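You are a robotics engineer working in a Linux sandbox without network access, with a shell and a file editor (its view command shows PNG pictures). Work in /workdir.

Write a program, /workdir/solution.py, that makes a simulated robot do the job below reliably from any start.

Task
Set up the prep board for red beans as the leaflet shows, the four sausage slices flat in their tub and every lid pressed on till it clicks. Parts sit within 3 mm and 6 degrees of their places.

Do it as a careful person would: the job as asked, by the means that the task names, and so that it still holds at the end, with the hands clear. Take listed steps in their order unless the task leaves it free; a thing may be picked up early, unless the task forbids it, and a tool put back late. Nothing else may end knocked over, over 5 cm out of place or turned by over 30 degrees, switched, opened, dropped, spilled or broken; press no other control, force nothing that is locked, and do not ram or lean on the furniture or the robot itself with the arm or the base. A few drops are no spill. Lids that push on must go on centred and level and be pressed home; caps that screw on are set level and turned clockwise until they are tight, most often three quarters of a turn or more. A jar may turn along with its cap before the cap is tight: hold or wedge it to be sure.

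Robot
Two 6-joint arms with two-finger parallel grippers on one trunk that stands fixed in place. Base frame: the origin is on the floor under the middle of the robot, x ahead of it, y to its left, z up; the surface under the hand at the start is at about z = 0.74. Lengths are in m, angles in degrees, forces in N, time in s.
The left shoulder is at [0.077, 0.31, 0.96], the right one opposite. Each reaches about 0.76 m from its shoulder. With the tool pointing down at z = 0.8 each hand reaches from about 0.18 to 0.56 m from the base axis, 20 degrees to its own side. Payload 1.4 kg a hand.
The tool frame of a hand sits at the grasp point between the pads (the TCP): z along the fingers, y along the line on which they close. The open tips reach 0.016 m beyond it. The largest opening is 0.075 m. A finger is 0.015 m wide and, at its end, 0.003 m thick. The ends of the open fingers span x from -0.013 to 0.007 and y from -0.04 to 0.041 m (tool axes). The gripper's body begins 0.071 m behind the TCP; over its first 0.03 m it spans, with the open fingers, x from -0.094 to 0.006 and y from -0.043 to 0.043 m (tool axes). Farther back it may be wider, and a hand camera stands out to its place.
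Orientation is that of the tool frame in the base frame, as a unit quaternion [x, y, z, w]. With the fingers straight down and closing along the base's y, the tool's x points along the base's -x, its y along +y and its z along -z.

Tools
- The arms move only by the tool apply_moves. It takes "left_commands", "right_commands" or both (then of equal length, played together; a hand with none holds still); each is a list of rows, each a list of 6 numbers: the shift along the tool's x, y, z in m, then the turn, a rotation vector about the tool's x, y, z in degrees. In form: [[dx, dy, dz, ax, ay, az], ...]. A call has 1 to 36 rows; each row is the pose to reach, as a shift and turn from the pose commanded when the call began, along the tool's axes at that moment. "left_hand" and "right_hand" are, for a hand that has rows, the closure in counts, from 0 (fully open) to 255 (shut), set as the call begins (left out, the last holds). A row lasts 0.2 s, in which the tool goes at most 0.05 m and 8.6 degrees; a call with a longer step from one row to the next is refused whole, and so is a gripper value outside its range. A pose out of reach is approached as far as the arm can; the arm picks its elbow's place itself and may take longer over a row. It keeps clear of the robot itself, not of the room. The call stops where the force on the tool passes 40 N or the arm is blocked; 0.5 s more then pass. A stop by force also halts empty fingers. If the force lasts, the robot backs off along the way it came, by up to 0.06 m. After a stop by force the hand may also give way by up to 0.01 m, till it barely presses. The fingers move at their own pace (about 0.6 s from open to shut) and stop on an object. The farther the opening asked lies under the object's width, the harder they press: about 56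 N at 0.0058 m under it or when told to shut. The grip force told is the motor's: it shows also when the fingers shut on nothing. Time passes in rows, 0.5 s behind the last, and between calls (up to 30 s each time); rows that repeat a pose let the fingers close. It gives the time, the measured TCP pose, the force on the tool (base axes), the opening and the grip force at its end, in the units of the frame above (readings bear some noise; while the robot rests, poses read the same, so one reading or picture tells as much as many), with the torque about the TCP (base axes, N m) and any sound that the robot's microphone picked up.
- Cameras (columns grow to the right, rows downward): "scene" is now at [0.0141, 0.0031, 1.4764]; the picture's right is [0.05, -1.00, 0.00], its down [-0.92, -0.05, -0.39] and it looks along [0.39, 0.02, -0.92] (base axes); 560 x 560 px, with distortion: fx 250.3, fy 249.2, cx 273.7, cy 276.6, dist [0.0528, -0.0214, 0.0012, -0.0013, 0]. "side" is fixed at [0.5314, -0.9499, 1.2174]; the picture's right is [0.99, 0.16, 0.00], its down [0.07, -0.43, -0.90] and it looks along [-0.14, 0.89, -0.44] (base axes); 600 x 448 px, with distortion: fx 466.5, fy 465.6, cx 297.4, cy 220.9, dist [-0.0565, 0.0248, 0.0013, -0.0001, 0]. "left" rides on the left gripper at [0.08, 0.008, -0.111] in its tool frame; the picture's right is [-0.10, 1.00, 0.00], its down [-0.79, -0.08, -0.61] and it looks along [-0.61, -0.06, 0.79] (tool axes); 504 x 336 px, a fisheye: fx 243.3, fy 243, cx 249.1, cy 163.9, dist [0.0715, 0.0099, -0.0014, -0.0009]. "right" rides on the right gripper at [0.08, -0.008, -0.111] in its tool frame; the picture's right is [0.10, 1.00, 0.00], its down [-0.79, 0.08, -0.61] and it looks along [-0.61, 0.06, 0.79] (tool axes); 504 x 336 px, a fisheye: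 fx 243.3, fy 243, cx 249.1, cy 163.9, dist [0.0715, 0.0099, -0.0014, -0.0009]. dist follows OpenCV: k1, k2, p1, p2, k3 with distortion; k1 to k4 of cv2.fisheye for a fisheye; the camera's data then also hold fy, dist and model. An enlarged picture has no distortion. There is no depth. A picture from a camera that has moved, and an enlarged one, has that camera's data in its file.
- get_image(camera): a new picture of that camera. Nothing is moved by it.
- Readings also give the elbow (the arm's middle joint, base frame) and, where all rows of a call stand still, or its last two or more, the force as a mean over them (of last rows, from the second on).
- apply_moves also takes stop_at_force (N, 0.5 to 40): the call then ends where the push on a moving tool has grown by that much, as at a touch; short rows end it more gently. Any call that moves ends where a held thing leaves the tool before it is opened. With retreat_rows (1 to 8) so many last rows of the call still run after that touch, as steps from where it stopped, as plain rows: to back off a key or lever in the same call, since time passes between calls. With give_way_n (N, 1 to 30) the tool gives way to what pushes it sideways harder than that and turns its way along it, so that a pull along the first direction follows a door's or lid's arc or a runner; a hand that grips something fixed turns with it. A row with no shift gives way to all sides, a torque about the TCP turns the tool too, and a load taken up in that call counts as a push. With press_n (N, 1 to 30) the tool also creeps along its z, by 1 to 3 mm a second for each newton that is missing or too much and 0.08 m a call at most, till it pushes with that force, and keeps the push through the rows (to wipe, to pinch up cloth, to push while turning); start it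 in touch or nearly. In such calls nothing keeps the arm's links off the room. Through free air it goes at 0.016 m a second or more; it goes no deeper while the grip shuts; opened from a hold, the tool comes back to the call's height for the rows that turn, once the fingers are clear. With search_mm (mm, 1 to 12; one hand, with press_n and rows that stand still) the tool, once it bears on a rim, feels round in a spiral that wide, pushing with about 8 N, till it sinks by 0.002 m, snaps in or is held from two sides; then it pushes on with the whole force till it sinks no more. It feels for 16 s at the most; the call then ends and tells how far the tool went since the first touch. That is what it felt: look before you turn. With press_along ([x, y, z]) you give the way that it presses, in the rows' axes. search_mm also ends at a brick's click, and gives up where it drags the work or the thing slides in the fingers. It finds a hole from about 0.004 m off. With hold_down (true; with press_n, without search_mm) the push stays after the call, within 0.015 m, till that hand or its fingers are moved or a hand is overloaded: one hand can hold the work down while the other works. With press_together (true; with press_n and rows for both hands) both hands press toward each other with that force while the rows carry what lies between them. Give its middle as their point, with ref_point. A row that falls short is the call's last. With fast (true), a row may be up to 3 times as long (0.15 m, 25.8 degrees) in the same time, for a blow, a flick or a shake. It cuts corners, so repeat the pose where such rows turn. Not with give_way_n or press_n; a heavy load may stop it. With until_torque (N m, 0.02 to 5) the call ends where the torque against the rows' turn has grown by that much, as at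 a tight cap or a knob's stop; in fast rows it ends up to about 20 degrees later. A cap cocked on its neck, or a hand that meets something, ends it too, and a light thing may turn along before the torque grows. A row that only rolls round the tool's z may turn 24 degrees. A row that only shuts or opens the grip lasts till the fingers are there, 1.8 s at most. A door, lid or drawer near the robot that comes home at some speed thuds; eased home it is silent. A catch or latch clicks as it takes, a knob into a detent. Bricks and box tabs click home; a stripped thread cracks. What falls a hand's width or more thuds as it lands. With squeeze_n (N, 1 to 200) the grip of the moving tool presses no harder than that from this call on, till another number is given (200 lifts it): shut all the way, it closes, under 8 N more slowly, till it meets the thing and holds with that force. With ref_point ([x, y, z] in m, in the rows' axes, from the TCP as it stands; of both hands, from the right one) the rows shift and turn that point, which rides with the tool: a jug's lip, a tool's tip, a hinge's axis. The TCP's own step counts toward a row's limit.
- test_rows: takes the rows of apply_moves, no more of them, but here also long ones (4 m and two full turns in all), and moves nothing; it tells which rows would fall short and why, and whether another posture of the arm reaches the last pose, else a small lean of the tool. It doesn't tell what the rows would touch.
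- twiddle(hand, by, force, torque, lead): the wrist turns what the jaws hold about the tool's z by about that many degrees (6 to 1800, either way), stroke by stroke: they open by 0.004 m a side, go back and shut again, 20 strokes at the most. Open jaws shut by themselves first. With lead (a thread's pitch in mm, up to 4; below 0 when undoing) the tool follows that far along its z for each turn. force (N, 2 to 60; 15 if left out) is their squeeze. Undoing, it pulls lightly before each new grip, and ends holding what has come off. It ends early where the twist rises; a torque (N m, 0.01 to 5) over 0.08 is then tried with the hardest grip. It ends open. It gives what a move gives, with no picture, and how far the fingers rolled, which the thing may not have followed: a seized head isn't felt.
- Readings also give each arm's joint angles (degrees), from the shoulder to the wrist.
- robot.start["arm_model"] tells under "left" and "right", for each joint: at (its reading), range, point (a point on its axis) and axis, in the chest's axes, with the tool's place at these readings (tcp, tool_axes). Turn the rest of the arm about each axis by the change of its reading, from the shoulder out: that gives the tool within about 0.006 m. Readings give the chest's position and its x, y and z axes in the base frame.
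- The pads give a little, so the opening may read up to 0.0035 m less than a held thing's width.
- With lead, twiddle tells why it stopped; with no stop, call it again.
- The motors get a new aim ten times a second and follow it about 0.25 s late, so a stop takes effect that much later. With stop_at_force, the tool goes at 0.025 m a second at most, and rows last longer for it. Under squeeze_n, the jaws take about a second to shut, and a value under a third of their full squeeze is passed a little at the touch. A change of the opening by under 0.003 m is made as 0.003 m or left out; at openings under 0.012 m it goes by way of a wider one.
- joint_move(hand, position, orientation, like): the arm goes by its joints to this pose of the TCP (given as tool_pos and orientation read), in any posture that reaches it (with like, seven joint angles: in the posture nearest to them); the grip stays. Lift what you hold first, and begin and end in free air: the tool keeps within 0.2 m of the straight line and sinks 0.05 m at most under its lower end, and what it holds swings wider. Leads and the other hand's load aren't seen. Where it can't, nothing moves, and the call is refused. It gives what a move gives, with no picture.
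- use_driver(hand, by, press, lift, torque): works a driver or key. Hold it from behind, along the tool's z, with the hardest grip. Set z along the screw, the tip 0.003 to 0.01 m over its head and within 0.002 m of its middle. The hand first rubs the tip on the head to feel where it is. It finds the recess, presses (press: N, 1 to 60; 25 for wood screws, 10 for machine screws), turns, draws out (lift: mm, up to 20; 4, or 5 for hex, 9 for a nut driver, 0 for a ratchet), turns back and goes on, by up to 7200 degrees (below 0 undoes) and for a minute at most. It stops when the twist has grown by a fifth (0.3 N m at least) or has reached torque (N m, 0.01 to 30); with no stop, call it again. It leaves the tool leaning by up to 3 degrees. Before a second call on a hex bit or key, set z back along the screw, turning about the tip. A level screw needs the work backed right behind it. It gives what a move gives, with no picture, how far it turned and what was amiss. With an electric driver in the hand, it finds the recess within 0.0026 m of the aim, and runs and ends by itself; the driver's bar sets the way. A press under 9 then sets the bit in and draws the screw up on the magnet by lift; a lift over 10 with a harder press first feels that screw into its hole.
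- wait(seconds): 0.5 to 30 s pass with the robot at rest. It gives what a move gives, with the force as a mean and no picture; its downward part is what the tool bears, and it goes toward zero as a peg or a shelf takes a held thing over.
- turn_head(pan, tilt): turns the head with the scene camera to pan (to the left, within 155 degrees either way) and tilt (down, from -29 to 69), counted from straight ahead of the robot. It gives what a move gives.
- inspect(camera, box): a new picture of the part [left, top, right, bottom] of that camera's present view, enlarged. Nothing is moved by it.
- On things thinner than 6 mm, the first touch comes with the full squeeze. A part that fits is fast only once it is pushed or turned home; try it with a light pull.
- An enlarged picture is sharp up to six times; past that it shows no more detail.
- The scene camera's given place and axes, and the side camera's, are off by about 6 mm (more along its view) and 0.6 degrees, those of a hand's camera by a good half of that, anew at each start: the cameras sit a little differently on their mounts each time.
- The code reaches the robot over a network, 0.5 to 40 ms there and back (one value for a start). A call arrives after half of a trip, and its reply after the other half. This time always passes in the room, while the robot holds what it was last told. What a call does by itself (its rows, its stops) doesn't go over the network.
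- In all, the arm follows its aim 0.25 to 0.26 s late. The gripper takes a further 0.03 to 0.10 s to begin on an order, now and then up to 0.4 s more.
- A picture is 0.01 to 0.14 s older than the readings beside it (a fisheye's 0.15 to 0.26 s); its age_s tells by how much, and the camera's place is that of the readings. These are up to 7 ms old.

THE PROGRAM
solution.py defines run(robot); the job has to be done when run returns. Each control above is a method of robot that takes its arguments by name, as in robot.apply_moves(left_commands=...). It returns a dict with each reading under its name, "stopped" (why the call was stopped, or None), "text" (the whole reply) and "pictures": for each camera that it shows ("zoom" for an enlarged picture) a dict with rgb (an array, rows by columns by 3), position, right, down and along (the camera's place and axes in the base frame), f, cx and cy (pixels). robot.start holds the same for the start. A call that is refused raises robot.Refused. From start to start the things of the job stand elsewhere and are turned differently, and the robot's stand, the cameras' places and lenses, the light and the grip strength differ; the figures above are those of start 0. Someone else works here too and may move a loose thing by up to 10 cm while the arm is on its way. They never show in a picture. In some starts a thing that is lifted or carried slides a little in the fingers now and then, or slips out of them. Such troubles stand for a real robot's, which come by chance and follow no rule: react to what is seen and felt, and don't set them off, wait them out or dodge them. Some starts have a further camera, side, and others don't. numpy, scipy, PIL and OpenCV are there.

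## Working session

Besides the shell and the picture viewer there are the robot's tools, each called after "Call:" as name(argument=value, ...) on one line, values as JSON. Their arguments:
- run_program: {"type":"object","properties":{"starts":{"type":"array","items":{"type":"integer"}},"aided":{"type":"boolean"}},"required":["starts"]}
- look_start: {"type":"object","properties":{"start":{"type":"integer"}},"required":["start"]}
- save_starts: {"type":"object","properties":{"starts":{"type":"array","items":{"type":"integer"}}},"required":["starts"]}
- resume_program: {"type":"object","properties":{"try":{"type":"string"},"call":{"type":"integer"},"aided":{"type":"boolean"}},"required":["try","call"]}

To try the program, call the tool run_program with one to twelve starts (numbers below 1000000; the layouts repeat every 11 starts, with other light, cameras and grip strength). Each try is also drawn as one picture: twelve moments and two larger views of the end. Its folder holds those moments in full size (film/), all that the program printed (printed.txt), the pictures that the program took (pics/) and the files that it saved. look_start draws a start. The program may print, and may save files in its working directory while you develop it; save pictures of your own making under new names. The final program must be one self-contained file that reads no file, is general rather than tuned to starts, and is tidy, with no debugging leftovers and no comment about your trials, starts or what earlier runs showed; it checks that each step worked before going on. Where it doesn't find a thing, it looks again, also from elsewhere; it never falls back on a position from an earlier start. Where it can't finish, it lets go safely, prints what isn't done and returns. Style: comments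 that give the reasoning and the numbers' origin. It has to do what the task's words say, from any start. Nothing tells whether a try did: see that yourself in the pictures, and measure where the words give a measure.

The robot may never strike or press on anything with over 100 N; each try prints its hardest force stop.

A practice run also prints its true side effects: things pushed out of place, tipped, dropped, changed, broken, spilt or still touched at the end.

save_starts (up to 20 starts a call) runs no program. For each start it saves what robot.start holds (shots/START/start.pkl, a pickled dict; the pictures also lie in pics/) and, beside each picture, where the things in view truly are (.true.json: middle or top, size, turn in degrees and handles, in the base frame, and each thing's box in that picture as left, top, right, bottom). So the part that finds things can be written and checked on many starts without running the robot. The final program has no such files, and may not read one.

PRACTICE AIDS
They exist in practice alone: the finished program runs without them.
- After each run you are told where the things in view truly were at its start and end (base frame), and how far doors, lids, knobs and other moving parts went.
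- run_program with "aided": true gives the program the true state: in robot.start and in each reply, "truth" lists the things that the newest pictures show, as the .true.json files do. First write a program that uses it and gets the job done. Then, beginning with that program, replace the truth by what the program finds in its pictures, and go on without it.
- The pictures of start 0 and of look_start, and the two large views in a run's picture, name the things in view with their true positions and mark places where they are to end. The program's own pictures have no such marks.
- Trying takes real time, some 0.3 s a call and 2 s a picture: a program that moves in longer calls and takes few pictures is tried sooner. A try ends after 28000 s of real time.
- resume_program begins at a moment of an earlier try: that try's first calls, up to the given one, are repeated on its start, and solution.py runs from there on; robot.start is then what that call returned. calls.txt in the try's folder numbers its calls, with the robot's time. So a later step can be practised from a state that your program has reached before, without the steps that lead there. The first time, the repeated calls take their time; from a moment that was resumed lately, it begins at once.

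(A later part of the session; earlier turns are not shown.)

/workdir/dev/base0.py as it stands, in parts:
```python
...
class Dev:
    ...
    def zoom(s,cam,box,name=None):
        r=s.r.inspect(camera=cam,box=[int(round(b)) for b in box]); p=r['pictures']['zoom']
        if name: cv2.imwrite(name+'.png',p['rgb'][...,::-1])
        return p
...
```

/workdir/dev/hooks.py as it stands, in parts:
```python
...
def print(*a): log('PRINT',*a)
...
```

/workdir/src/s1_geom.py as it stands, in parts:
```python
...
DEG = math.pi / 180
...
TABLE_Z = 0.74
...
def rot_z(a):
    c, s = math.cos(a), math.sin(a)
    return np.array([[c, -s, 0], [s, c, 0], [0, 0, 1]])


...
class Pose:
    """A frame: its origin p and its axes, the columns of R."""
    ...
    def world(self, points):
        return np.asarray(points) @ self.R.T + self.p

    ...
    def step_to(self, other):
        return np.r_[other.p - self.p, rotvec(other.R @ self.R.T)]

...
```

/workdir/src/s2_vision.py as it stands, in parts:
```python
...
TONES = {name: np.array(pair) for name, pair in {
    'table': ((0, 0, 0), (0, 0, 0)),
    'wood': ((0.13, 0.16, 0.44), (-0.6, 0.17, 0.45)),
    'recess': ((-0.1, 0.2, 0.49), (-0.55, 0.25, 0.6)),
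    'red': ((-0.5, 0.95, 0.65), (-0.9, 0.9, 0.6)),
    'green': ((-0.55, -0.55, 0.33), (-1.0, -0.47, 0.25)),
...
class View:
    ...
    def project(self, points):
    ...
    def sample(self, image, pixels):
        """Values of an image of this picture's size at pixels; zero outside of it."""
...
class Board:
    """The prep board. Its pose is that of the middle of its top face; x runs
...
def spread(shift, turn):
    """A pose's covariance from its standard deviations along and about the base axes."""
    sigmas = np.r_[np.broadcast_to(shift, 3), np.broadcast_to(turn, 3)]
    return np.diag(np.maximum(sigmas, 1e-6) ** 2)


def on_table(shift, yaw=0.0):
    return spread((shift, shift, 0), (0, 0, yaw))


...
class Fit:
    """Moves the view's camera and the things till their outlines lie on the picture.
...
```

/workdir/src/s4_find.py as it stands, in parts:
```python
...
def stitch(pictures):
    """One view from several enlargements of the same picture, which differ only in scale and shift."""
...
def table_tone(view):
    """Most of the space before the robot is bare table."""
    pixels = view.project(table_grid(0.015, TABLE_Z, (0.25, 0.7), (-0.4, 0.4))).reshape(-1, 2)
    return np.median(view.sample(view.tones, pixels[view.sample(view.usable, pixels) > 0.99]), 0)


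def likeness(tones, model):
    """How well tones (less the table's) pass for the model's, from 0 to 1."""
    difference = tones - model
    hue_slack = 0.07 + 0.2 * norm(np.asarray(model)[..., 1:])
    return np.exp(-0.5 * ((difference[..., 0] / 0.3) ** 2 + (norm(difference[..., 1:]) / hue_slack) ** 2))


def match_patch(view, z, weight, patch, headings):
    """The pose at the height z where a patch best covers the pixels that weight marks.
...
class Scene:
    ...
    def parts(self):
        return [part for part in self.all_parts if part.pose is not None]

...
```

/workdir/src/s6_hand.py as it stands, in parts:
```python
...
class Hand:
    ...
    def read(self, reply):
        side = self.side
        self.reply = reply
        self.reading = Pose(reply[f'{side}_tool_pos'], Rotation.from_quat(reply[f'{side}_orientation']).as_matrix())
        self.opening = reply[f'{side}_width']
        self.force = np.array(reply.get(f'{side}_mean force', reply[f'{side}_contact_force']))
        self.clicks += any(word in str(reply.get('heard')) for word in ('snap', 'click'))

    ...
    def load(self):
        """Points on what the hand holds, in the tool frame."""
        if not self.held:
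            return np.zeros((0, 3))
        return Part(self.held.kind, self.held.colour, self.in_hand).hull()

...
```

```bash
cd /workdir; for d in runs/0{23,28,29}*; do echo "$d $(awk '/TAKE sausage/{f=1} f&&/squeeze_n/{match($0,/w=[0-9.]+ g=[0-9.]+/); printf "%s | ", substr($0,RSTART,RLENGTH); f=0}' $d/log.txt | cut -c1-170)"; done; grep -n -A22 "TAKE sausage" runs/029_start45/log.txt | cut -c1-220 | head -60
```

```text
runs/023_start11 w=0.0347 g=7.5 | w=0.0354 g=6.0 | w=0.0354 g=4.8 | w=0.0354 g=4.9 | 
runs/023_start12 w=0.0329 g=7.0 | w=0.0357 g=4.5 | w=0.0339 g=6.7 | w=0.0336 g=4.7 | w=0.0339 g=7.8 | 
runs/023_start16 
runs/023_start21 w=0.0357 g=3.1 | w=0.0357 g=4.5 | w=0.0357 g=4.1 | w=0.0345 g=6.6 | 
runs/028_start11 
runs/028_start21 
runs/028_start33 
runs/028_start34 
runs/028_start35 
runs/029_start11 w=0.0347 g=8.1 | w=0.0351 g=6.3 | w=0.0359 g=4.6 | w=0.0353 g=5.6 | 
runs/029_start16 w=0.0353 g=5.5 | w=0.0349 g=6.4 | w=0.0353 g=4.8 | w=0.0353 g=5.3 | w=0.0353 g=6.7 | w=0.0346 g=7.5 | w=0.0346 g=6.9 | w=0.0346 g=7.9 | 
runs/029_start40 w=0.034 g=6.7 | w=0.034 g=7.7 | w=0.0356 g=4.4 | w=0.0356 g=4.6 | 
runs/029_start41 w=0.0356 g=4.0 | w=0.0354 g=5.6 | w=0.0346 g=6.6 | w=0.035 g=5.9 | w=0.0358 g=4.7 | 
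runs/029_start42 w=0.0361 g=3.4 | w=0.0357 g=5.4 | w=0.0344 g=7.7 | w=0.0349 g=6.4 | 
runs/029_start43 
runs/029_start45 w=0.0354 g=4.5 | w=0.0351 g=5.0 | w=0.0354 g=3.7 | w=0.0319 g=13.6 | w=0.0305 g=6.0 | w=0.0316 g=3.0 | w=0.0294 g=8.0 | w=0.0294 g=7.2 | w=0.0292 g=8.1 | w=0.0316 g=2.7 |
runs/029_start46 w=0.0355 g=5.3 | w=0.0349 g=6.3 | w=0.035 g=5.7 | w=0.0365 g=2.8 | 
99:[80] TAKE sausage slice left tilt 46 bite 2 rel 0 at [0.701  0.1646 0.74  ] r=0.655 cost 1.8
100-[81]    TRUE new place onion tub [0.609, 0.09, 0.778] tilt 0 nearest old [0.607, 0.091, 0.802]
101-[81]   l send n=5 t=155.0 {'pace': 0.035, 'lag': 0.022, 'rest': 0} op=None z=0.8466 err=[1.7, -1.6, -2.1, 0.0, 0.1, -0.3] F=[-0.2, 0.8, -0.5] w=0.0629 g=0.0 
102-[82]   l send n=6 t=157.7 {'pace': 0.035, 'lag': 0.022, 'rest': 5} op=0.0556 z=0.8520 err=[-0.3, 0.2, 3.8, 0.0, -0.4, -0.6] F=[-3.4, 0.6, 0.2] w=0.0551 g=0.0 
103-[83]   view (0.95, 216) corr [-0.4, -0.7, 0.5, -0.2, 0.0, -0.0] {'sausage slice': 0.95}
104-[83]    target sausage slice | est-true [0.1, 0.6, -0.0] tilt 0
105-[84]   l send n=1 t=160.5 {'pace': 0.01, 'lag': 0.022, 'rest': 3} op=None z=0.7818 err=[1.1, -1.0, 1.7, -0.1, 0.1, -0.4] F=[-0.3, 0.2, 0.6] w=0.0551 g=0.1 
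106-[85]   view (0.84, 113) corr [0.7, 0.2, 0.7, 0.1, 0.3, -0.1] {'sausage slice': 0.91}
107-[85]    target sausage slice | est-true [0.7, 0.1, -0.0] tilt 0
108-[86]   l send n=1 t=161.8 {'pace': 0.01, 'lag': 0.022} op=None z=0.7749 err=[1.3, -0.4, 1.7, 0.1, 0.1, -0.4] F=[-0.0, -0.0, 0.3] w=0.0551 g=0.0 
109-[87]   l send n=1 t=163.3 {'pace': 0.005, 'lag': 0.022, 'stop_at_force': 8} op=None z=0.7619 err=[-0.0, -1.1, 1.2, 0.1, 0.1, -0.4] F=[-2.5, 0.5, 0.8] w=0.0551 g=0.1 
110-[88]   l send n=0 t=166.5 {'rest': 7, 'squeeze_n': 4} op=0 z=0.7616 err=[2.4, -1.0, 0.9, 0.1, -0.6, -0.3] F=[0.9, -0.1, 0.8] w=0.0354 g=4.5 
111-[89]   l send n=0 t=167.4  op=None z=0.7616 err=[2.4, -1.0, 0.9, 0.1, -0.6, -0.3] F=[2.2, -0.6, 0.6] w=0.0354 g=5.2 
112-[89] SET_DOWN left tilt 46 bite 2 rel 10 at [0.44 0.   0.74] r=0.484 cost 1.2
113-[90]    TRUE new place thick sausage slice [0.695, 0.162, 0.834] tilt 0 nearest old [0.694, 0.161, 0.746]
114-[90]   l send n=5 t=169.1 {'pace': 0.035, 'lag': 0.022, 'rest': 0} op=None z=0.8504 err=[0.5, 2.0, -3.2, 0.1, 0.3, 0.3] F=[-2.1, 1.2, -1.3] w=0.0354 g=4.6 
115-[91]    TRUE new place thick sausage slice [0.432, -0.004, 0.835] tilt 1 nearest old [0.356, -0.111, 0.746]
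116-[91]   l send n=10 t=172.6 {'pace': 0.035, 'lag': 0.022, 'rest': 5} op=None z=0.8519 err=[0.1, -2.3, -1.7, 0.1, 0.5, -0.2] F=[0.9, -1.2, -0.8] w=0.0354 g=5.0 
117-[92]   view (0.89, 812) corr [-0.9, 2.1, -1.4, 0.1, -0.1, -0.2] {}
118-[92]   held sausage slice 0.8  change [-0.3, 0.5, -0.3, -0.0, -0.0, 0.0] lean 0.4 foot [ 0.439  -0.0001  0.8293] | est-true [0.1, 1.2, 0.3] tilt 1
119-[93]    TRUE new place thick sausage slice [0.433, -0.004, 0.759] tilt 1 nearest old [0.432, -0.004, 0.835]
120-[93]   l send n=1 t=175.4 {'pace': 0.01, 'lag': 0.022} op=None z=0.7735 err=[-0.7, -1.2, 0.3, 0.3, 0.4, -0.3] F=[-0.4, 0.5, 0.6] w=0.0354 g=4.4 
121-[94]   l send n=1 t=177.3 {'pace': 0.003, 'lag': 0.022, 'stop_at_force': 5} op=None z=0.7608 err=[-0.4, -0.6, 1.2, 0.2, 0.3, -0.2] F=[-0.1, -0.2, 0.8] w=0.0354 g=4.7 
--
190:[141] TAKE sausage slice right tilt 42 bite 2 rel 0 at [ 0.4359 -0.4081  0.74  ] r=0.391 cost 1.0
191-[142]   r send n=14 t=264.9 {'pace': 0.035, 'lag': 0.022, 'rest': 5} op=0.0556 z=0.8488 err=[1.3, 2.4, 0.2, 0.0, 0.1, 0.1] F=[-0.1, 0.5, 0.8] w=0.0559 g=0.0 
192-[143]   view (0.94, 354) corr [-1.9, 1.5, 0.7, 0.7, -0.1, 0.3] {'sausage slice': 0.9}
193-[143]    target sausage slice | est-true [0.3, -4.2, -0.0] tilt 0
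194-[144]    TRUE new place thick sausage slice [0.379, -0.395, 0.746] tilt 0 nearest old [0.429, -0.405, 0.746]
195-[144]   r send n=1 t=267.7 {'pace': 0.01, 'lag': 0.022, 'rest': 3} op=None z=0.7818 err=[1.1, -0.2, 1.2, 0.5, 0.1, 0.3] F=[-0.3, 0.2, 0.5] w=0.0559 g=0.1 
196-[145]   view (0.57, 108) corr [1.6, -1.0, -1.8, 0.0, -0.1, 0.0] {'sausage slice': 0.03}
197-[145]    target sausage slice | est-true [50.4, -14.0, -0.0] tilt 0
198-[146]   r send n=1 t=269.7 {'pace': 0.035, 'lag': 0.022, 'rest': 5} op=None z=0.8000 err=[0.9, 0.0, -0.2, -0.1, 0.0, -0.1] F=[-0.1, -0.2, -0.7] w=0.0559 g=0.0 
199-[147]   view (0.62, 131) corr [0.1, -0.2, -0.7, -0.0, -0.0, -0.1] {'sausage slice': 0.04}
200-[147]    target sausage slice | est-true [50.4, -14.0, -0.0] tilt 0
201-[148]   r send n=1 t=271.7 {'pace': 0.035, 'lag': 0.022, 'rest': 5} op=None z=0.8189 err=[0.0, -1.0, -0.4, 0.0, -0.1, -0.1] F=[0.8, -0.3, -0.9] w=0.0559 g=0.0 
202-[149]   view (0.66, 152) corr [0.2, -0.1, -0.1, -0.0, 0.0, -0.0] {'sausage slice': 0.04}
203-[149]    target sausage slice | est-true [50.4, -14.0, -0.0] tilt 0
204-[150]   r send n=1 t=273.7 {'pace': 0.035, 'lag': 0.022, 'rest': 5} op=None z=0.8387 err=[-0.6, -0.1, -0.1, -0.1, 0.0, -0.1] F=[1.0, 0.1, -0.8] w=0.0559 g=0.0 
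205-[150] PRINT Trouble: the sausage slice is not where it was.
206-[151]   r send n=5 t=275.2 {'pace': 0.035, 'lag': 0.022, 'rest': 0} op=None z=0.8475 err=[-0.2, 0.1, -1.3, 0.1, -0.0, 0.1] F=[0.0, -0.1, -0.8] w=0.0559 g=0.2 
207-[152]   r send n=14 t=279.6 {'pace': 0.035, 'lag': 0.022, 'rest': 5} op=None z=1.3118 err=[-1.8, -0.9, 1.8, 0.2, -0.2, -0.3] F=[-0.4, -0.3, -1.2] w=0.0559 g=0.1 
208-[156]   REVIEW doubts ['sausage slice']
209-[156] FORGET sausage slice [ 0.4374 -0.4062  0.74  ] False
210-[156] SURVEY 17 missing []
211:[156] TAKE sausage slice right tilt 38 bite 2 rel 40 at [ 0.3854 -0.3987  0.74  ] r=0.340 cost 0.9
212-[157]   r send n=14 t=290.1 {'pace': 0.035, 'lag': 0.022, 'rest': 5} op=0.0556 z=0.8472 err=[1.9, -1.9, -1.6, 0.3, 0.0, -0.1] F=[-0.2, 0.2, 0.4] w=0.0559 g=0.1 
213-[158]   view (0.85, 1178) corr [-0.4, 0.6, 0.4, -0.0, 0.2, -0.2] {'sausage slice': 0.86}
214-[158]    target sausage slice | est-true [0.5, -4.0, -0.0] tilt 0
215-[159]   r send n=1 t=292.9 {'pace': 0.01, 'lag': 0.022, 'rest': 3} op=None z=0.7810 err=[-1.1, -1.0, 0.0, 0.1, 0.2, 0.0] F=[-0.1, -0.3, 0.8] w=0.0559 g=0.1 
216-[160]   view (0.81, 378) corr [0.8, 1.1, -0.4, -0.1, -0.1, -0.0] {'sausage slice': 0.96}
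217-[160]    target sausage slice | est-true [1.0, -2.3, -0.0] tilt 0
218-[161]   r send n=1 t=294.4 {'pace': 0.01, 'lag': 0.022} op=None z=0.7744 err=[-0.9, -0.6, 0.4, -0.1, 0.1, -0.0] F=[-0.2, -0.4, 1.3] w=0.0559 g=0.1 
219-[162]   r send n=1 t=295.9 {'pace': 0.005, 'lag': 0.022, 'stop_at_force': 8} op=None z=0.7622 err=[-1.0, -0.1, 0.7, -0.1, 0.0, 0.1] F=[-0.4, -0.6, 0.9] w=0.0559 g=0.1 
220-[163]   r send n=0 t=299.0 {'rest': 7, 'squeeze_n': 4} op=0 z=0.7617 err=[-0.6, -0.4, 0.2, -0.1, 0.0, 0.1] F=[-0.2, -0.1, 0.4] w=0.0351 g=5.0 
221-[164]   r send n=0 t=299.9  op=None z=0.7617 err=[-0.6, -0.4, 0.2, -0.1, 0.0, 0.1] F=[-0.1, -0.3, -0.1] w=0.0351 g=5.5 
222-[164] FILL_IN right tilt 38 bite 2 rel 0 at [0.6156 0.0126 0.808 ] r=0.638 cost 2.4
223-[165]    TRUE new place thick sausage slice [0.379, -0.395, 0.834] tilt 0 nearest old [0.379, -0.395, 0.746]
224-[165]   r send n=5 t=301.6 {'pace': 0.035, 'lag': 0.022, 'rest': 0} op=None z=0.8515 err=[-0.8, -0.1, -2.1, 0.0, 0.1, -0.0] F=[-0.3, 0.2, -1.4] w=0.0351 g=5.2 
225-[166]    TRUE new place thick sausage slice [0.608, 0.01, 0.837] tilt 0 nearest old [0.695, 0.162, 0.834]
```

```bash
cd /workdir; sed -n 566,590p runs/029_start40/log.txt | cut -c1-260; echo; grep -n "g=13.6" -B6 -A10 runs/029_start45/log.txt | cut -c1-230 | head -40; ls runs/029_start40/pics | tail -80 | head -30 | tr '\n' ' '
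```

```text
[412]   l send n=1 t=780.9 {'pace': 0.003, 'lag': 0.022, 'stop_at_force': 8} op=None z=0.7995 err=[-0.2, -1.3, 1.1, -0.1, 0.2, 0.3] F=[-0.3, -0.3, 0.9] w=0.0351 g=10.3 
[412]   lower black jar left -0.4
[413]   l send n=0 t=782.3 {'rest': 4} op=0.045 z=0.7991 err=[0.6, -2.2, 0.8, -0.2, -0.1, 0.2] F=[-1.1, 0.5, 0.3] w=0.0451 g=0.1 
[413] TAKE yellow jar left tilt 18 bite 1 rel 0 at [0.568  0.3471 0.74  ] r=0.510 cost 0.2
[414]    TRUE new place black pepper jar [0.473, 0.086, 0.776] tilt 0 nearest old [0.472, 0.086, 0.802]
[414]   l send n=5 t=787.3 {'pace': 0.035, 'lag': 0.022, 'rest': 0} op=None z=0.8477 err=[1.0, -2.3, -1.8, -0.0, 0.1, -0.2] F=[-0.2, 0.2, -1.1] w=0.0451 g=0.1 
[415]   l send n=12 t=791.3 {'pace': 0.035, 'lag': 0.022, 'rest': 5} op=0.05399999999999999 z=0.8512 err=[1.5, -1.8, 1.9, -0.3, -0.4, -0.4] F=[-1.6, -0.3, -0.0] w=0.054 g=0.1 
[416]   view (0.87, 180) corr [-0.6, -0.2, 1.6, -0.2, 0.1, -0.0] {'yellow jar': 0.91}
[416]    target yellow jar | est-true [-1.3, 3.4, -0.0] tilt 0
[417]   l send n=1 t=793.3 {'pace': 0.01, 'lag': 0.022, 'rest': 3} op=None z=0.8272 err=[-0.1, -2.0, 2.1, -0.2, -0.1, -0.1] F=[0.1, 0.0, 0.5] w=0.054 g=0.0 
[418]   view (0.93, 71) corr [0.2, 0.2, -0.7, -0.1, 0.1, -0.0] {'yellow jar': 0.93}
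[418]    target yellow jar | est-true [-1.5, 3.2, -0.0] tilt 0
[419]   l send n=1 t=794.8 {'pace': 0.01, 'lag': 0.022} op=None z=0.8207 err=[-0.3, -1.8, 2.5, -0.3, -0.1, -0.1] F=[0.2, 0.1, 0.5] w=0.054 g=0.0 
[420]   l send n=1 t=795.9 {'pace': 0.01, 'lag': 0.022} op=None z=0.8186 err=[0.0, -0.9, 0.4, -0.3, -0.0, -0.1] F=[-0.3, 0.0, 1.0] w=0.054 g=0.0 
[421]   l send n=1 t=798.1 {'pace': 0.005, 'lag': 0.022, 'stop_at_force': 8} op=None z=0.7941 err=[-0.1, -0.8, 0.9, -0.3, -0.0, -0.1] F=[-0.1, -0.0, 0.9] w=0.054 g=0.0 
[422]   l send n=0 t=801.4 {'rest': 7, 'squeeze_n': 15} op=0 z=0.7927 err=[0.5, -0.5, -0.4, 0.1, -0.1, 0.1] F=[-0.2, -0.1, 0.7] w=0.0351 g=10.8 
[423]   l send n=0 t=802.4  op=None z=0.7927 err=[0.5, -0.5, -0.4, 0.1, -0.1, 0.1] F=[0.0, 0.1, 1.2] w=0.0351 g=10.8 
[423] SEAT left tilt 18 bite 1 rel -40 at [0.3962 0.067  0.748 ] r=0.409 cost 0.8
[424]    TRUE new place bouillon jar [0.602, 0.381, 0.758] tilt 90 nearest old [0.565, 0.351, 0.768]
[424] PRINT Trouble: the left hand stopped in row 6 (left hand): the held thing left the tool.
[425]   l send n=0 t=805.9  op=None z=0.8823 err=[0.0, -0.1, -0.3, 0.0, 0.0, 0.0] F=[0.0, -0.1, -0.0] w=0.0005 g=0.0 
[426]   l send n=14 t=810.3 {'pace': 0.035, 'lag': 0.022, 'rest': 5} op=None z=1.3100 err=[0.3, 0.9, 0.0, 0.2, 0.1, 0.1] F=[-0.0, 0.2, -0.9] w=0.0005 g=0.1 
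[430] SURVEY 17 missing []
[430] TAKE yellow jar left tilt 24 bite 1 rel 0 at [0.5997 0.3743 0.74  ] r=0.545 cost 0.3
[431]   l send n=15 t=818.9 {'pace': 0.035, 'lag': 0.022, 'rest': 5} op=0.05399999999999999 z=0.8501 err=[1.0, -0.5, 0.7, -0.2, -0.6, -0.1] F=[-2.7, -0.5, -0.3] w=0.0543 g=0.1 

276-[202]    target sausage slice | est-true [-0.4, -0.4, -0.0] tilt 0
277-[203]   l send n=1 t=371.2 {'pace': 0.01, 'lag': 0.022, 'rest': 3} op=None z=0.7817 err=[-0.2, 0.9, 0.7, -0.1, 0.2, -0.3] F=[-0.0, 0.4, 0.7] w=0.0554 g=0.1 
278-[204]   view (0.9, 461) corr [0.9, 0.1, 0.7, 0.1, 0.0, -0.0] {'sausage slice': 0.93}
279-[204]    target sausage slice | est-true [0.1, 0.1, -0.0] tilt 0
280-[205]   l send n=1 t=372.6 {'pace': 0.01, 'lag': 0.022} op=None z=0.7747 err=[-0.5, 0.0, 0.8, -0.0, 0.2, -0.4] F=[0.2, 0.3, 0.3] w=0.0554 g=0.1 
281-[206]   l send n=1 t=374.1 {'pace': 0.005, 'lag': 0.022, 'stop_at_force': 8} op=None z=0.7621 err=[0.3, -0.8, 0.7, -0.0, 0.2, -0.4] F=[-0.3, 0.4, 0.8] w=0.0554 g=0.0 
282:[207]   l send n=0 t=377.8 {'rest': 7, 'squeeze_n': 4} op=0 z=0.7610 err=[1.1, -1.1, -0.4, -0.2, 0.0, -0.1] F=[-0.2, 0.1, 0.1] w=0.0319 g=13.6 
283-[208]   l send n=0 t=379.4  op=None z=0.7610 err=[1.3, -0.8, -0.4, -0.2, 0.0, -0.1] F=[0.3, 0.2, 0.2] w=0.0297 g=7.8 
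284-[209]   l send n=0 t=380.4  op=None z=0.7610 err=[1.3, -0.8, -0.4, -0.2, 0.0, -0.1] F=[-0.1, -0.2, 0.2] w=0.0297 g=7.7 
285-[210]   l send n=0 t=381.9 {'rest': 4} op=0.0556 z=0.7610 err=[1.3, -0.7, -0.4, -0.2, 0.0, -0.1] F=[0.1, -0.0, -0.0] w=0.0556 g=0.2 
286-[210] PRINT Trouble: the fingers did not close on the sausage slice.
287-[211]   l send n=5 t=383.6 {'pace': 0.035, 'lag': 0.022, 'rest': 0} op=None z=0.8470 err=[1.7, -1.8, -2.1, 0.1, 0.1, -0.1] F=[0.0, 0.4, -1.5] w=0.0556 g=0.1 
288-[212]   l send n=17 t=388.5 {'pace': 0.035, 'lag': 0.022, 'rest': 5} op=None z=1.3108 err=[0.2, 3.2, 0.8, -0.3, 0.1, 0.3] F=[-0.8, 0.2, -1.4] w=0.0556 g=0.1 
289-[216] SURVEY 17 missing []
290-[216] TAKE sausage slice left tilt 42 bite 2 rel 20 at [ 0.4394 -0.0024  0.74  ] r=0.485 cost 1.0
291-[217]   l send n=17 t=397.4 {'pace': 0.035, 'lag': 0.022, 'rest': 5} op=0.0556 z=0.8481 err=[2.8, 1.0, -0.6, -0.1, -0.0, -0.2] F=[-1.3, 0.9, 0.0] w=0.0556 g=0.0 
292-[218]   view (0.9, 951) corr [-0.6, -0.8, -0.4, -0.1, -0.1, -0.1] {'sausage slice': 0.56}
593_scene.json 593_scene.png 594_zoom.json 594_zoom.png 595_zoom.json 595_zoom.png 596_zoom.json 596_zoom.png 598_left.json 598_left.png 600_left.json 600_left.png 602_left.json 602_left.png 605_scene.json 605_scene.png 606_zoom.json 606_zoom.png 607_zoom.json 607_zoom.png 608_zoom.json 608_zoom.png 610_left.json 610_left.png 612_left.json 612_left.png 614_left.json 614_left.png 617_scene.json 617_scene.png 
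```

View /workdir/pics/leaf4.png

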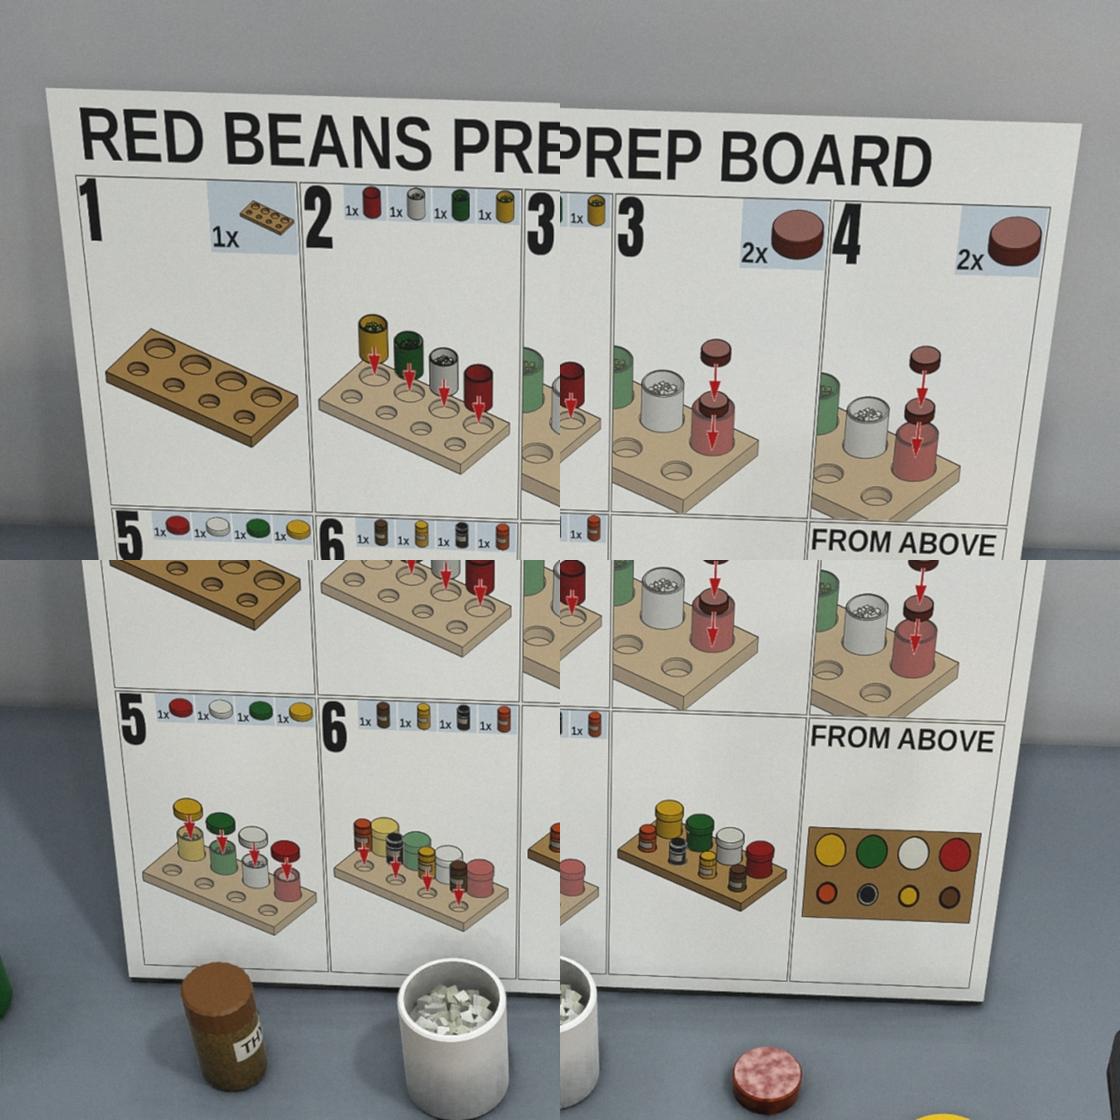

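View /workdir/runs/029_start40/v0432.jpg

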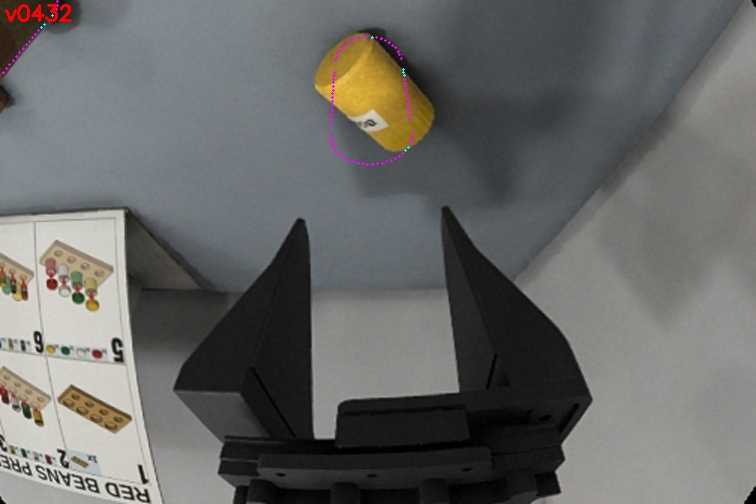

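```bash
cd /workdir; python3 - <<'E'
import cv2,numpy as np,json,glob
a=cv2.imread('start0/pics/000_scene.png'); b=cv2.imread('start0/pics/000_side.png'); print(a.shape,b.shape)
print(open('start0/pics/000_scene.json').read()[:600])
l=cv2.imread('pics/leaf4.png')
c=cv2.resize(a[170:280,160:330],None,fx=5,fy=5,interpolation=cv2.INTER_CUBIC)
d=cv2.resize(l[790:940,600:810],None,fx=3.66,fy=3.66,interpolation=cv2.INTER_CUBIC)
h=max(c.shape[0],d.shape[0]); o=np.zeros((h,c.shape[1]+d.shape[1],3),np.uint8); o[:c.shape[0],:c.shape[1]]=c; o[:d.shape[0],c.shape[1]:]=d
cv2.imwrite('pics/a.png',o)
for s in range(11):
    T={}
    for f in glob.glob(f'shots/{s}/pics/*.true.json'):
        for t in json.load(open(f))['things']: T[(t['name'],tuple(t['centre']))]=t
    by=[t['yaw'] for t in T.values() if t['name']=='prep board'][0]
    print(s,by,{k:[int((t['yaw']-by+180)%360-180) for t in T.values() if t['name'].endswith(k)] for k in ('jar','tub','lid')})
E
```

```text
(560, 560, 3) (448, 600, 3)
{"position": [0.0141, 0.0031, 1.4764], "right": [0.0508, -0.9987, 0.0], "down": [-0.9203, -0.0468, -0.3884], "along": [0.3879, 0.0197, -0.9215], "f": 250.3, "cx": 273.7, "cy": 276.6, "fy": 249.2, "dist": [0.0528, -0.0214, 0.0012, -0.0013, 0], "model": "radial", "age_s": 0.097}
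0 -91.0 {'jar': [-121, -63, -117, 95], 'tub': [3, -8, -98, -145], 'lid': [-1, -164, -17]}
1 -90.0 {'jar': [156, -118, 75, -33], 'tub': [-131, 104, 74, 138], 'lid': [-164, -55, 158]}
2 -176.0 {'jar': [19, 22, 131, 60], 'tub': [-128, 160, 101, 27], 'lid': [-95, 127, -116]}
3 6.0 {'jar': [35, -99, -177, 35], 'tub': [95, 127, 149, -35], 'lid': [109, 72, 29]}
4 -6.0 {'jar': [-36, 103, -115, -51], 'tub': [-60, 65, -2, -88], 'lid': [-128, -96, 92]}
5 37.0 {'jar': [-15, 32, 97, -171], 'tub': [1, -178, 163, 156], 'lid': [-58, -28, 13]}
6 -89.0 {'jar': [108, 101, -162, 70], 'tub': [-76, 69, -39, 172], 'lid': [99, 133, 178]}
7 -172.0 {'jar': [-24, -166, -170, 148], 'tub': [33, -129, 176, 164], 'lid': [158, 137, -145]}
8 175.0 {'jar': [5, -95, 118, 122], 'tub': [19, -114, -129, 45], 'lid': [-139, 52, -115]}
9 -94.0 {'jar': [-169, -52, 89, 57], 'tub': [-87, 59, -48, -164], 'lid': [6, 139, 177]}
10 -88.0 {'jar': [44, 175, 82, 179], 'tub': [-168, -25, -12, -5], 'lid': [117, -57, 71]}
```

View /workdir/pics/a.png

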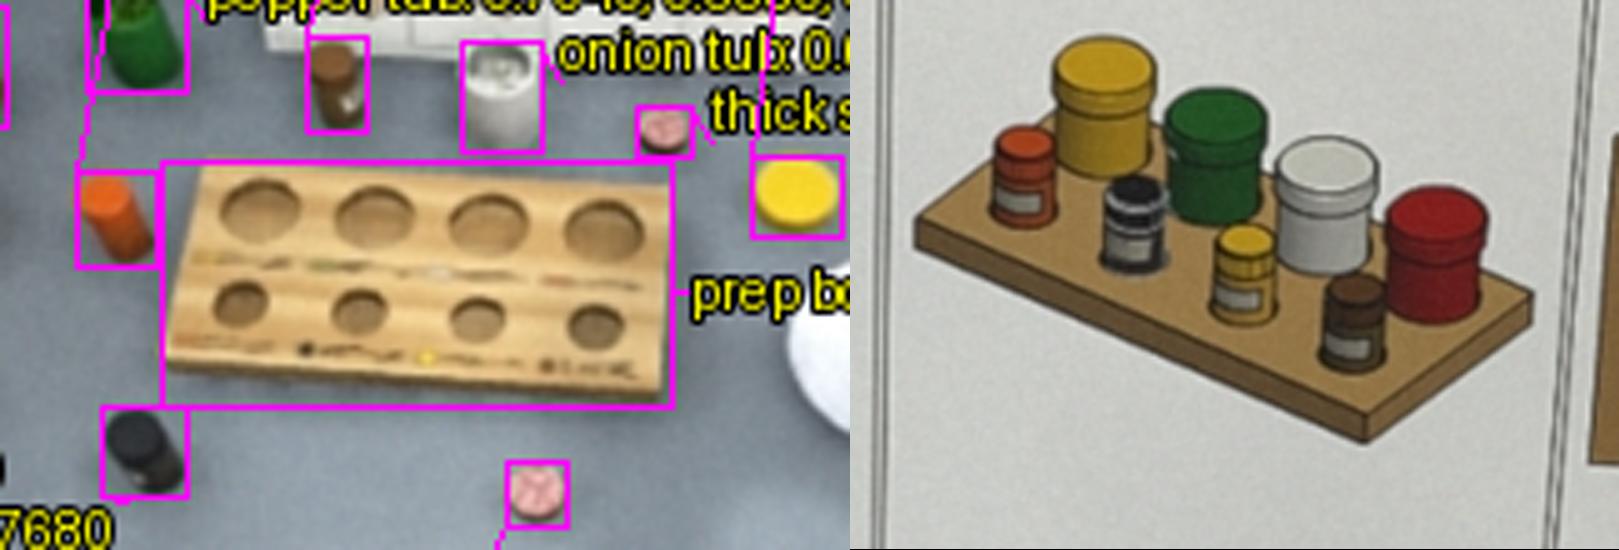

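```bash
cd /workdir
cat dev/t1.py; ls runs/029_start43/pics; cat > dev/b1.py <<'E'
from lib import *
def load(f):
    d=json.load(open(f[:-4]+'.json')); d['rgb']=cv2.imread(f)[...,::-1].copy(); return d
fs=sorted(glob.glob('/workdir/runs/029_start43/pics/*zoom.png'))[:3]
view=stitch([load(f) for f in fs]); table=table_tone(view); print(table)
def patch(x, y):
    beyond = np.maximum(np.abs(x) - Board.HALF[0], np.abs(y) - Board.HALF[1])
    return np.where(beyond < 0, 1, np.where(beyond < 0.025, -1, 0))
wood = likeness(view.tones - table, TONES['wood'][0])
pose, score = match_patch(view, TABLE_Z + Board.THICKNESS, wood, patch, np.arange(0, 180, 2) * DEG); print(pose.p,score)
g=pose.world([(x,y,0) for x in np.linspace(-.15,.15,30) for y in np.linspace(-.07,.07,15)]); print(np.median(view.sample(view.tones,view.project(g)),0)-table)
cv2.imwrite('/workdir/pics/a.png',view.rgb[...,::-1])
for turn in (0, math.pi):
    board = Board(pose @ Pose(R=rot_z(turn)))
    Fit(view, {board: on_table(0.01, 3 * DEG)}, (), reach=1 * DEG)
    print(Fit(view, {board: on_table(0.003, DEG)}, (), reach=0).support[board])
E
cd dev; python3 b1.py
```

```text
# head search regression on the 11 layouts
from lib import *
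for s in range(11):
    o=pickle.load(open(f'../runs/006_start{s}/out.pkl','rb'))
    v=stitch(o['zoom']); tab=table_tone(v); sc=Scene(); sc.board=find_board(v,tab); sc.leaflet=find_leaflet(v,tab); sc.wall=find_wall(View(o['full'])); sc.search(v)
    L=pickle.load(open('lay.pkl','rb'))[s]
    bad=[(str(p),None if p.pose is None else p.pose.p) for p,x in zip(sc.all_parts,L['parts']) if p.pose is None or min(norm(p.pose.p-y) for q,y in zip(sc.all_parts,L['parts']) if (q.kind,q.colour)==(p.kind,p.colour))>.004]
    print(s,bad,[str(p) for p in sc.review(v)],flush=True)
000_left.json
000_left.png
000_right.json
000_right.png
000_scene.json
000_scene.png
000_side.json
000_side.png
006_scene.json
006_scene.png
007_zoom.json
007_zoom.png
008_zoom.json
008_zoom.png
009_zoom.json
009_zoom.png
012_scene.json
012_scene.png
013_zoom.json
013_zoom.png
014_zoom.json
014_zoom.png
015_zoom.json
015_zoom.png
018_scene.json
018_scene.png
019_zoom.json
019_zoom.png
020_zoom.json
020_zoom.png
021_zoom.json
021_zoom.png
024_scene.json
024_scene.png
025_zoom.json
025_zoom.png
026_zoom.json
026_zoom.png
027_zoom.json
027_zoom.png
[ 4.4383 -0.0489 -0.0947]
[0.498 0.072 0.762] 0.72724664
[0.1148 0.1708 0.4406]
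0.3128834355828221
0.3995943204868154
```

View /workdir/pics/a.png

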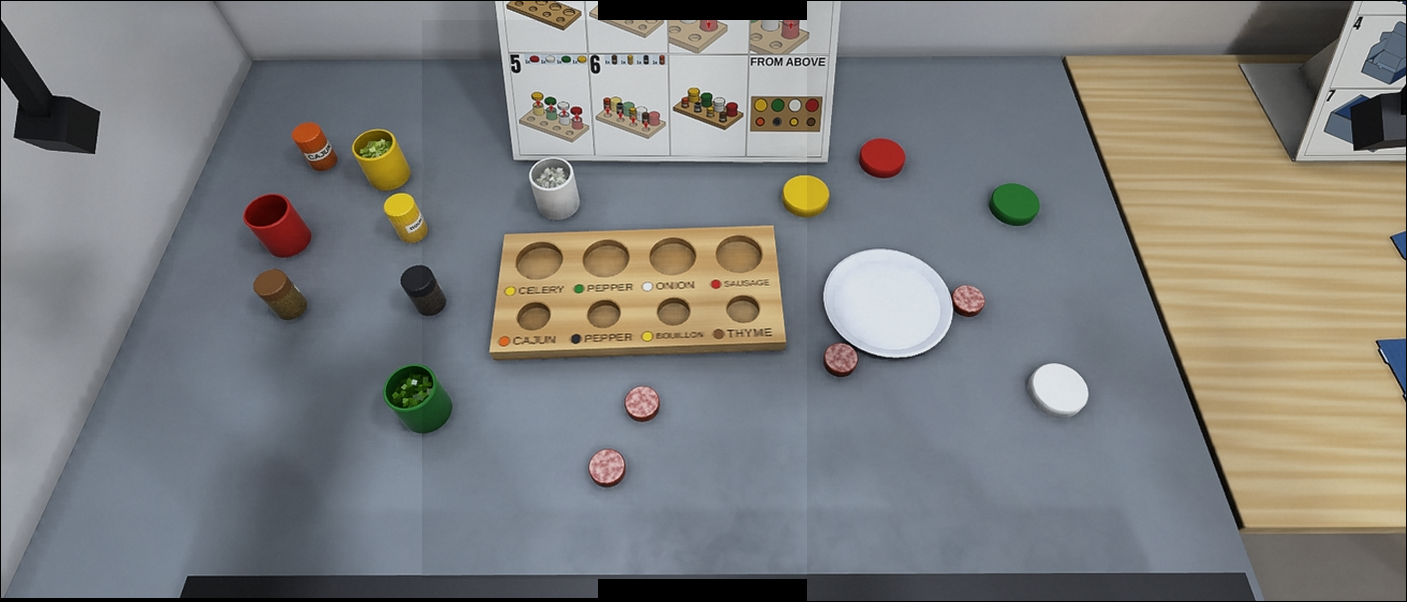

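```bash
cd /workdir/dev; cat >> b1.py <<'E'
def best(view,table):
    wood = likeness(view.tones - table, TONES['wood'][0])
    pose, score = match_patch(view, TABLE_Z + Board.THICKNESS, wood, patch, np.arange(0, 180, 2) * DEG)
    out=[]
    for turn in (0, math.pi):
        view.pose=view.stated
        board = Board(pose @ Pose(R=rot_z(turn)))
        Fit(view, {board: on_table(0.01, 3 * DEG)}, (), reach=1 * DEG)
        s0=Fit(view, {board: on_table(0.003, DEG)}, (), reach=0).support[board]
        f=Fit(view, {board: on_table(0.03, 3*DEG)}, (), spread((.006,.006,.015),.6*DEG), reach=0)
        out.append((round(f.support[board],2),round(s0,2),(view.stated.step_to(view.pose)*[1e3,1e3,1e3,57,57,57]).round(1).tolist(),np.sqrt(np.diag(f.doubt[view]))[2].round(4),board.pose.p))
    return max(out),min(out)[:2]
print(best(view,table))
for d in sorted(glob.glob('/workdir/runs/02[389]_*')):
    fs=sorted(glob.glob(d+'/pics/*zoom.png'))[:3]
    if len(fs)<3 or not fs[0].endswith('007_zoom.png'): continue
    view=stitch([load(f) for f in fs]); print(d[-11:],*best(view,table_tone(view)))
E
python3 b1.py | tail -n +6
```

```text
((np.float64(0.98), np.float64(0.4), [-0.5, -0.2, 17.3, 0.3, -0.2, -0.0], np.float64(0.0015), array([0.5141, 0.0798, 0.762 ])), (np.float64(0.34), np.float64(0.31)))
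023_start11 (np.float64(0.98), np.float64(0.8), [0.3, 0.0, -7.2, 0.1, 0.2, -0.0], np.float64(0.0016), array([0.5134, 0.133 , 0.762 ])) (np.float64(0.42), np.float64(0.26))
023_start16 (np.float64(1.0), np.float64(1.0), [0.1, -0.1, 2.1, 0.3, 0.2, -0.0], np.float64(0.002), array([0.4552, 0.0377, 0.762 ])) (np.float64(0.42), np.float64(0.42))
023_start21 (np.float64(0.98), np.float64(0.98), [0.1, -0.0, -0.8, 0.1, 0.1, -0.0], np.float64(0.0015), array([0.5098, 0.0873, 0.762 ])) (np.float64(0.38), np.float64(0.39))
028_start11 (np.float64(0.98), np.float64(0.8), [0.3, 0.0, -6.9, 0.1, 0.2, -0.0], np.float64(0.0016), array([0.5132, 0.1331, 0.762 ])) (np.float64(0.39), np.float64(0.27))
028_start21 (np.float64(0.98), np.float64(0.98), [0.1, -0.0, -0.8, 0.1, 0.1, -0.0], np.float64(0.0015), array([0.5098, 0.0874, 0.762 ])) (np.float64(0.39), np.float64(0.39))
028_start33 (np.float64(0.98), np.float64(0.96), [-0.2, 0.1, 4.7, -0.4, -0.1, 0.0], np.float64(0.0017), array([0.522 , 0.1252, 0.762 ])) (np.float64(0.4), np.float64(0.4))
028_start34 (np.float64(0.98), np.float64(0.98), [0.1, 0.0, -5.8, 0.0, -0.1, -0.0], np.float64(0.0016), array([0.5624, 0.1186, 0.762 ])) (np.float64(0.4), np.float64(0.4))
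028_start35 (np.float64(0.98), np.float64(0.98), [-0.2, 0.1, -6.3, -0.3, -0.5, 0.0], np.float64(0.0015), array([ 0.428 , -0.0107,  0.762 ])) (np.float64(0.4), np.float64(0.39))
029_start11 (np.float64(0.98), np.float64(0.81), [0.3, 0.0, -6.9, 0.1, 0.2, -0.0], np.float64(0.0016), array([0.5132, 0.1331, 0.762 ])) (np.float64(0.39), np.float64(0.27))
029_start16 (np.float64(1.0), np.float64(1.0), [0.1, -0.1, 2.3, 0.3, 0.2, -0.0], np.float64(0.002), array([0.455, 0.038, 0.762])) (np.float64(0.42), np.float64(0.42))
029_start40 (np.float64(0.99), np.float64(0.97), [0.2, 0.2, 2.8, -0.3, 0.3, 0.0], np.float64(0.0016), array([0.437 , 0.0375, 0.762 ])) (np.float64(0.39), np.float64(0.39))
029_start41 (np.float64(0.99), np.float64(0.5), [-0.6, -0.1, 5.1, -0.0, -0.8, -0.0], np.float64(0.0023), array([0.4531, 0.0939, 0.762 ])) (np.float64(0.35), np.float64(0.27))
029_start42 (np.float64(0.99), np.float64(0.99), [0.1, 0.1, -0.0, -0.2, 0.1, 0.0], np.float64(0.0016), array([ 0.5134, -0.132 ,  0.762 ])) (np.float64(0.4), np.float64(0.4))
029_start43 (np.float64(0.98), np.float64(0.4), [-0.5, -0.2, 17.3, 0.3, -0.2, -0.0], np.float64(0.0015), array([0.5141, 0.0798, 0.762 ])) (np.float64(0.34), np.float64(0.31))
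029_start45 (np.float64(0.99), np.float64(0.69), [0.5, 0.1, -7.3, 0.0, 0.3, -0.0], np.float64(0.0016), array([0.5623, 0.1309, 0.762 ])) (np.float64(0.39), np.float64(0.31))
029_start46 (np.float64(0.99), np.float64(0.98), [0.0, 0.2, -0.0, -0.3, 0.0, 0.0], np.float64(0.0016), array([ 0.4324, -0.0151,  0.762 ])) (np.float64(0.39), np.float64(0.4))
```

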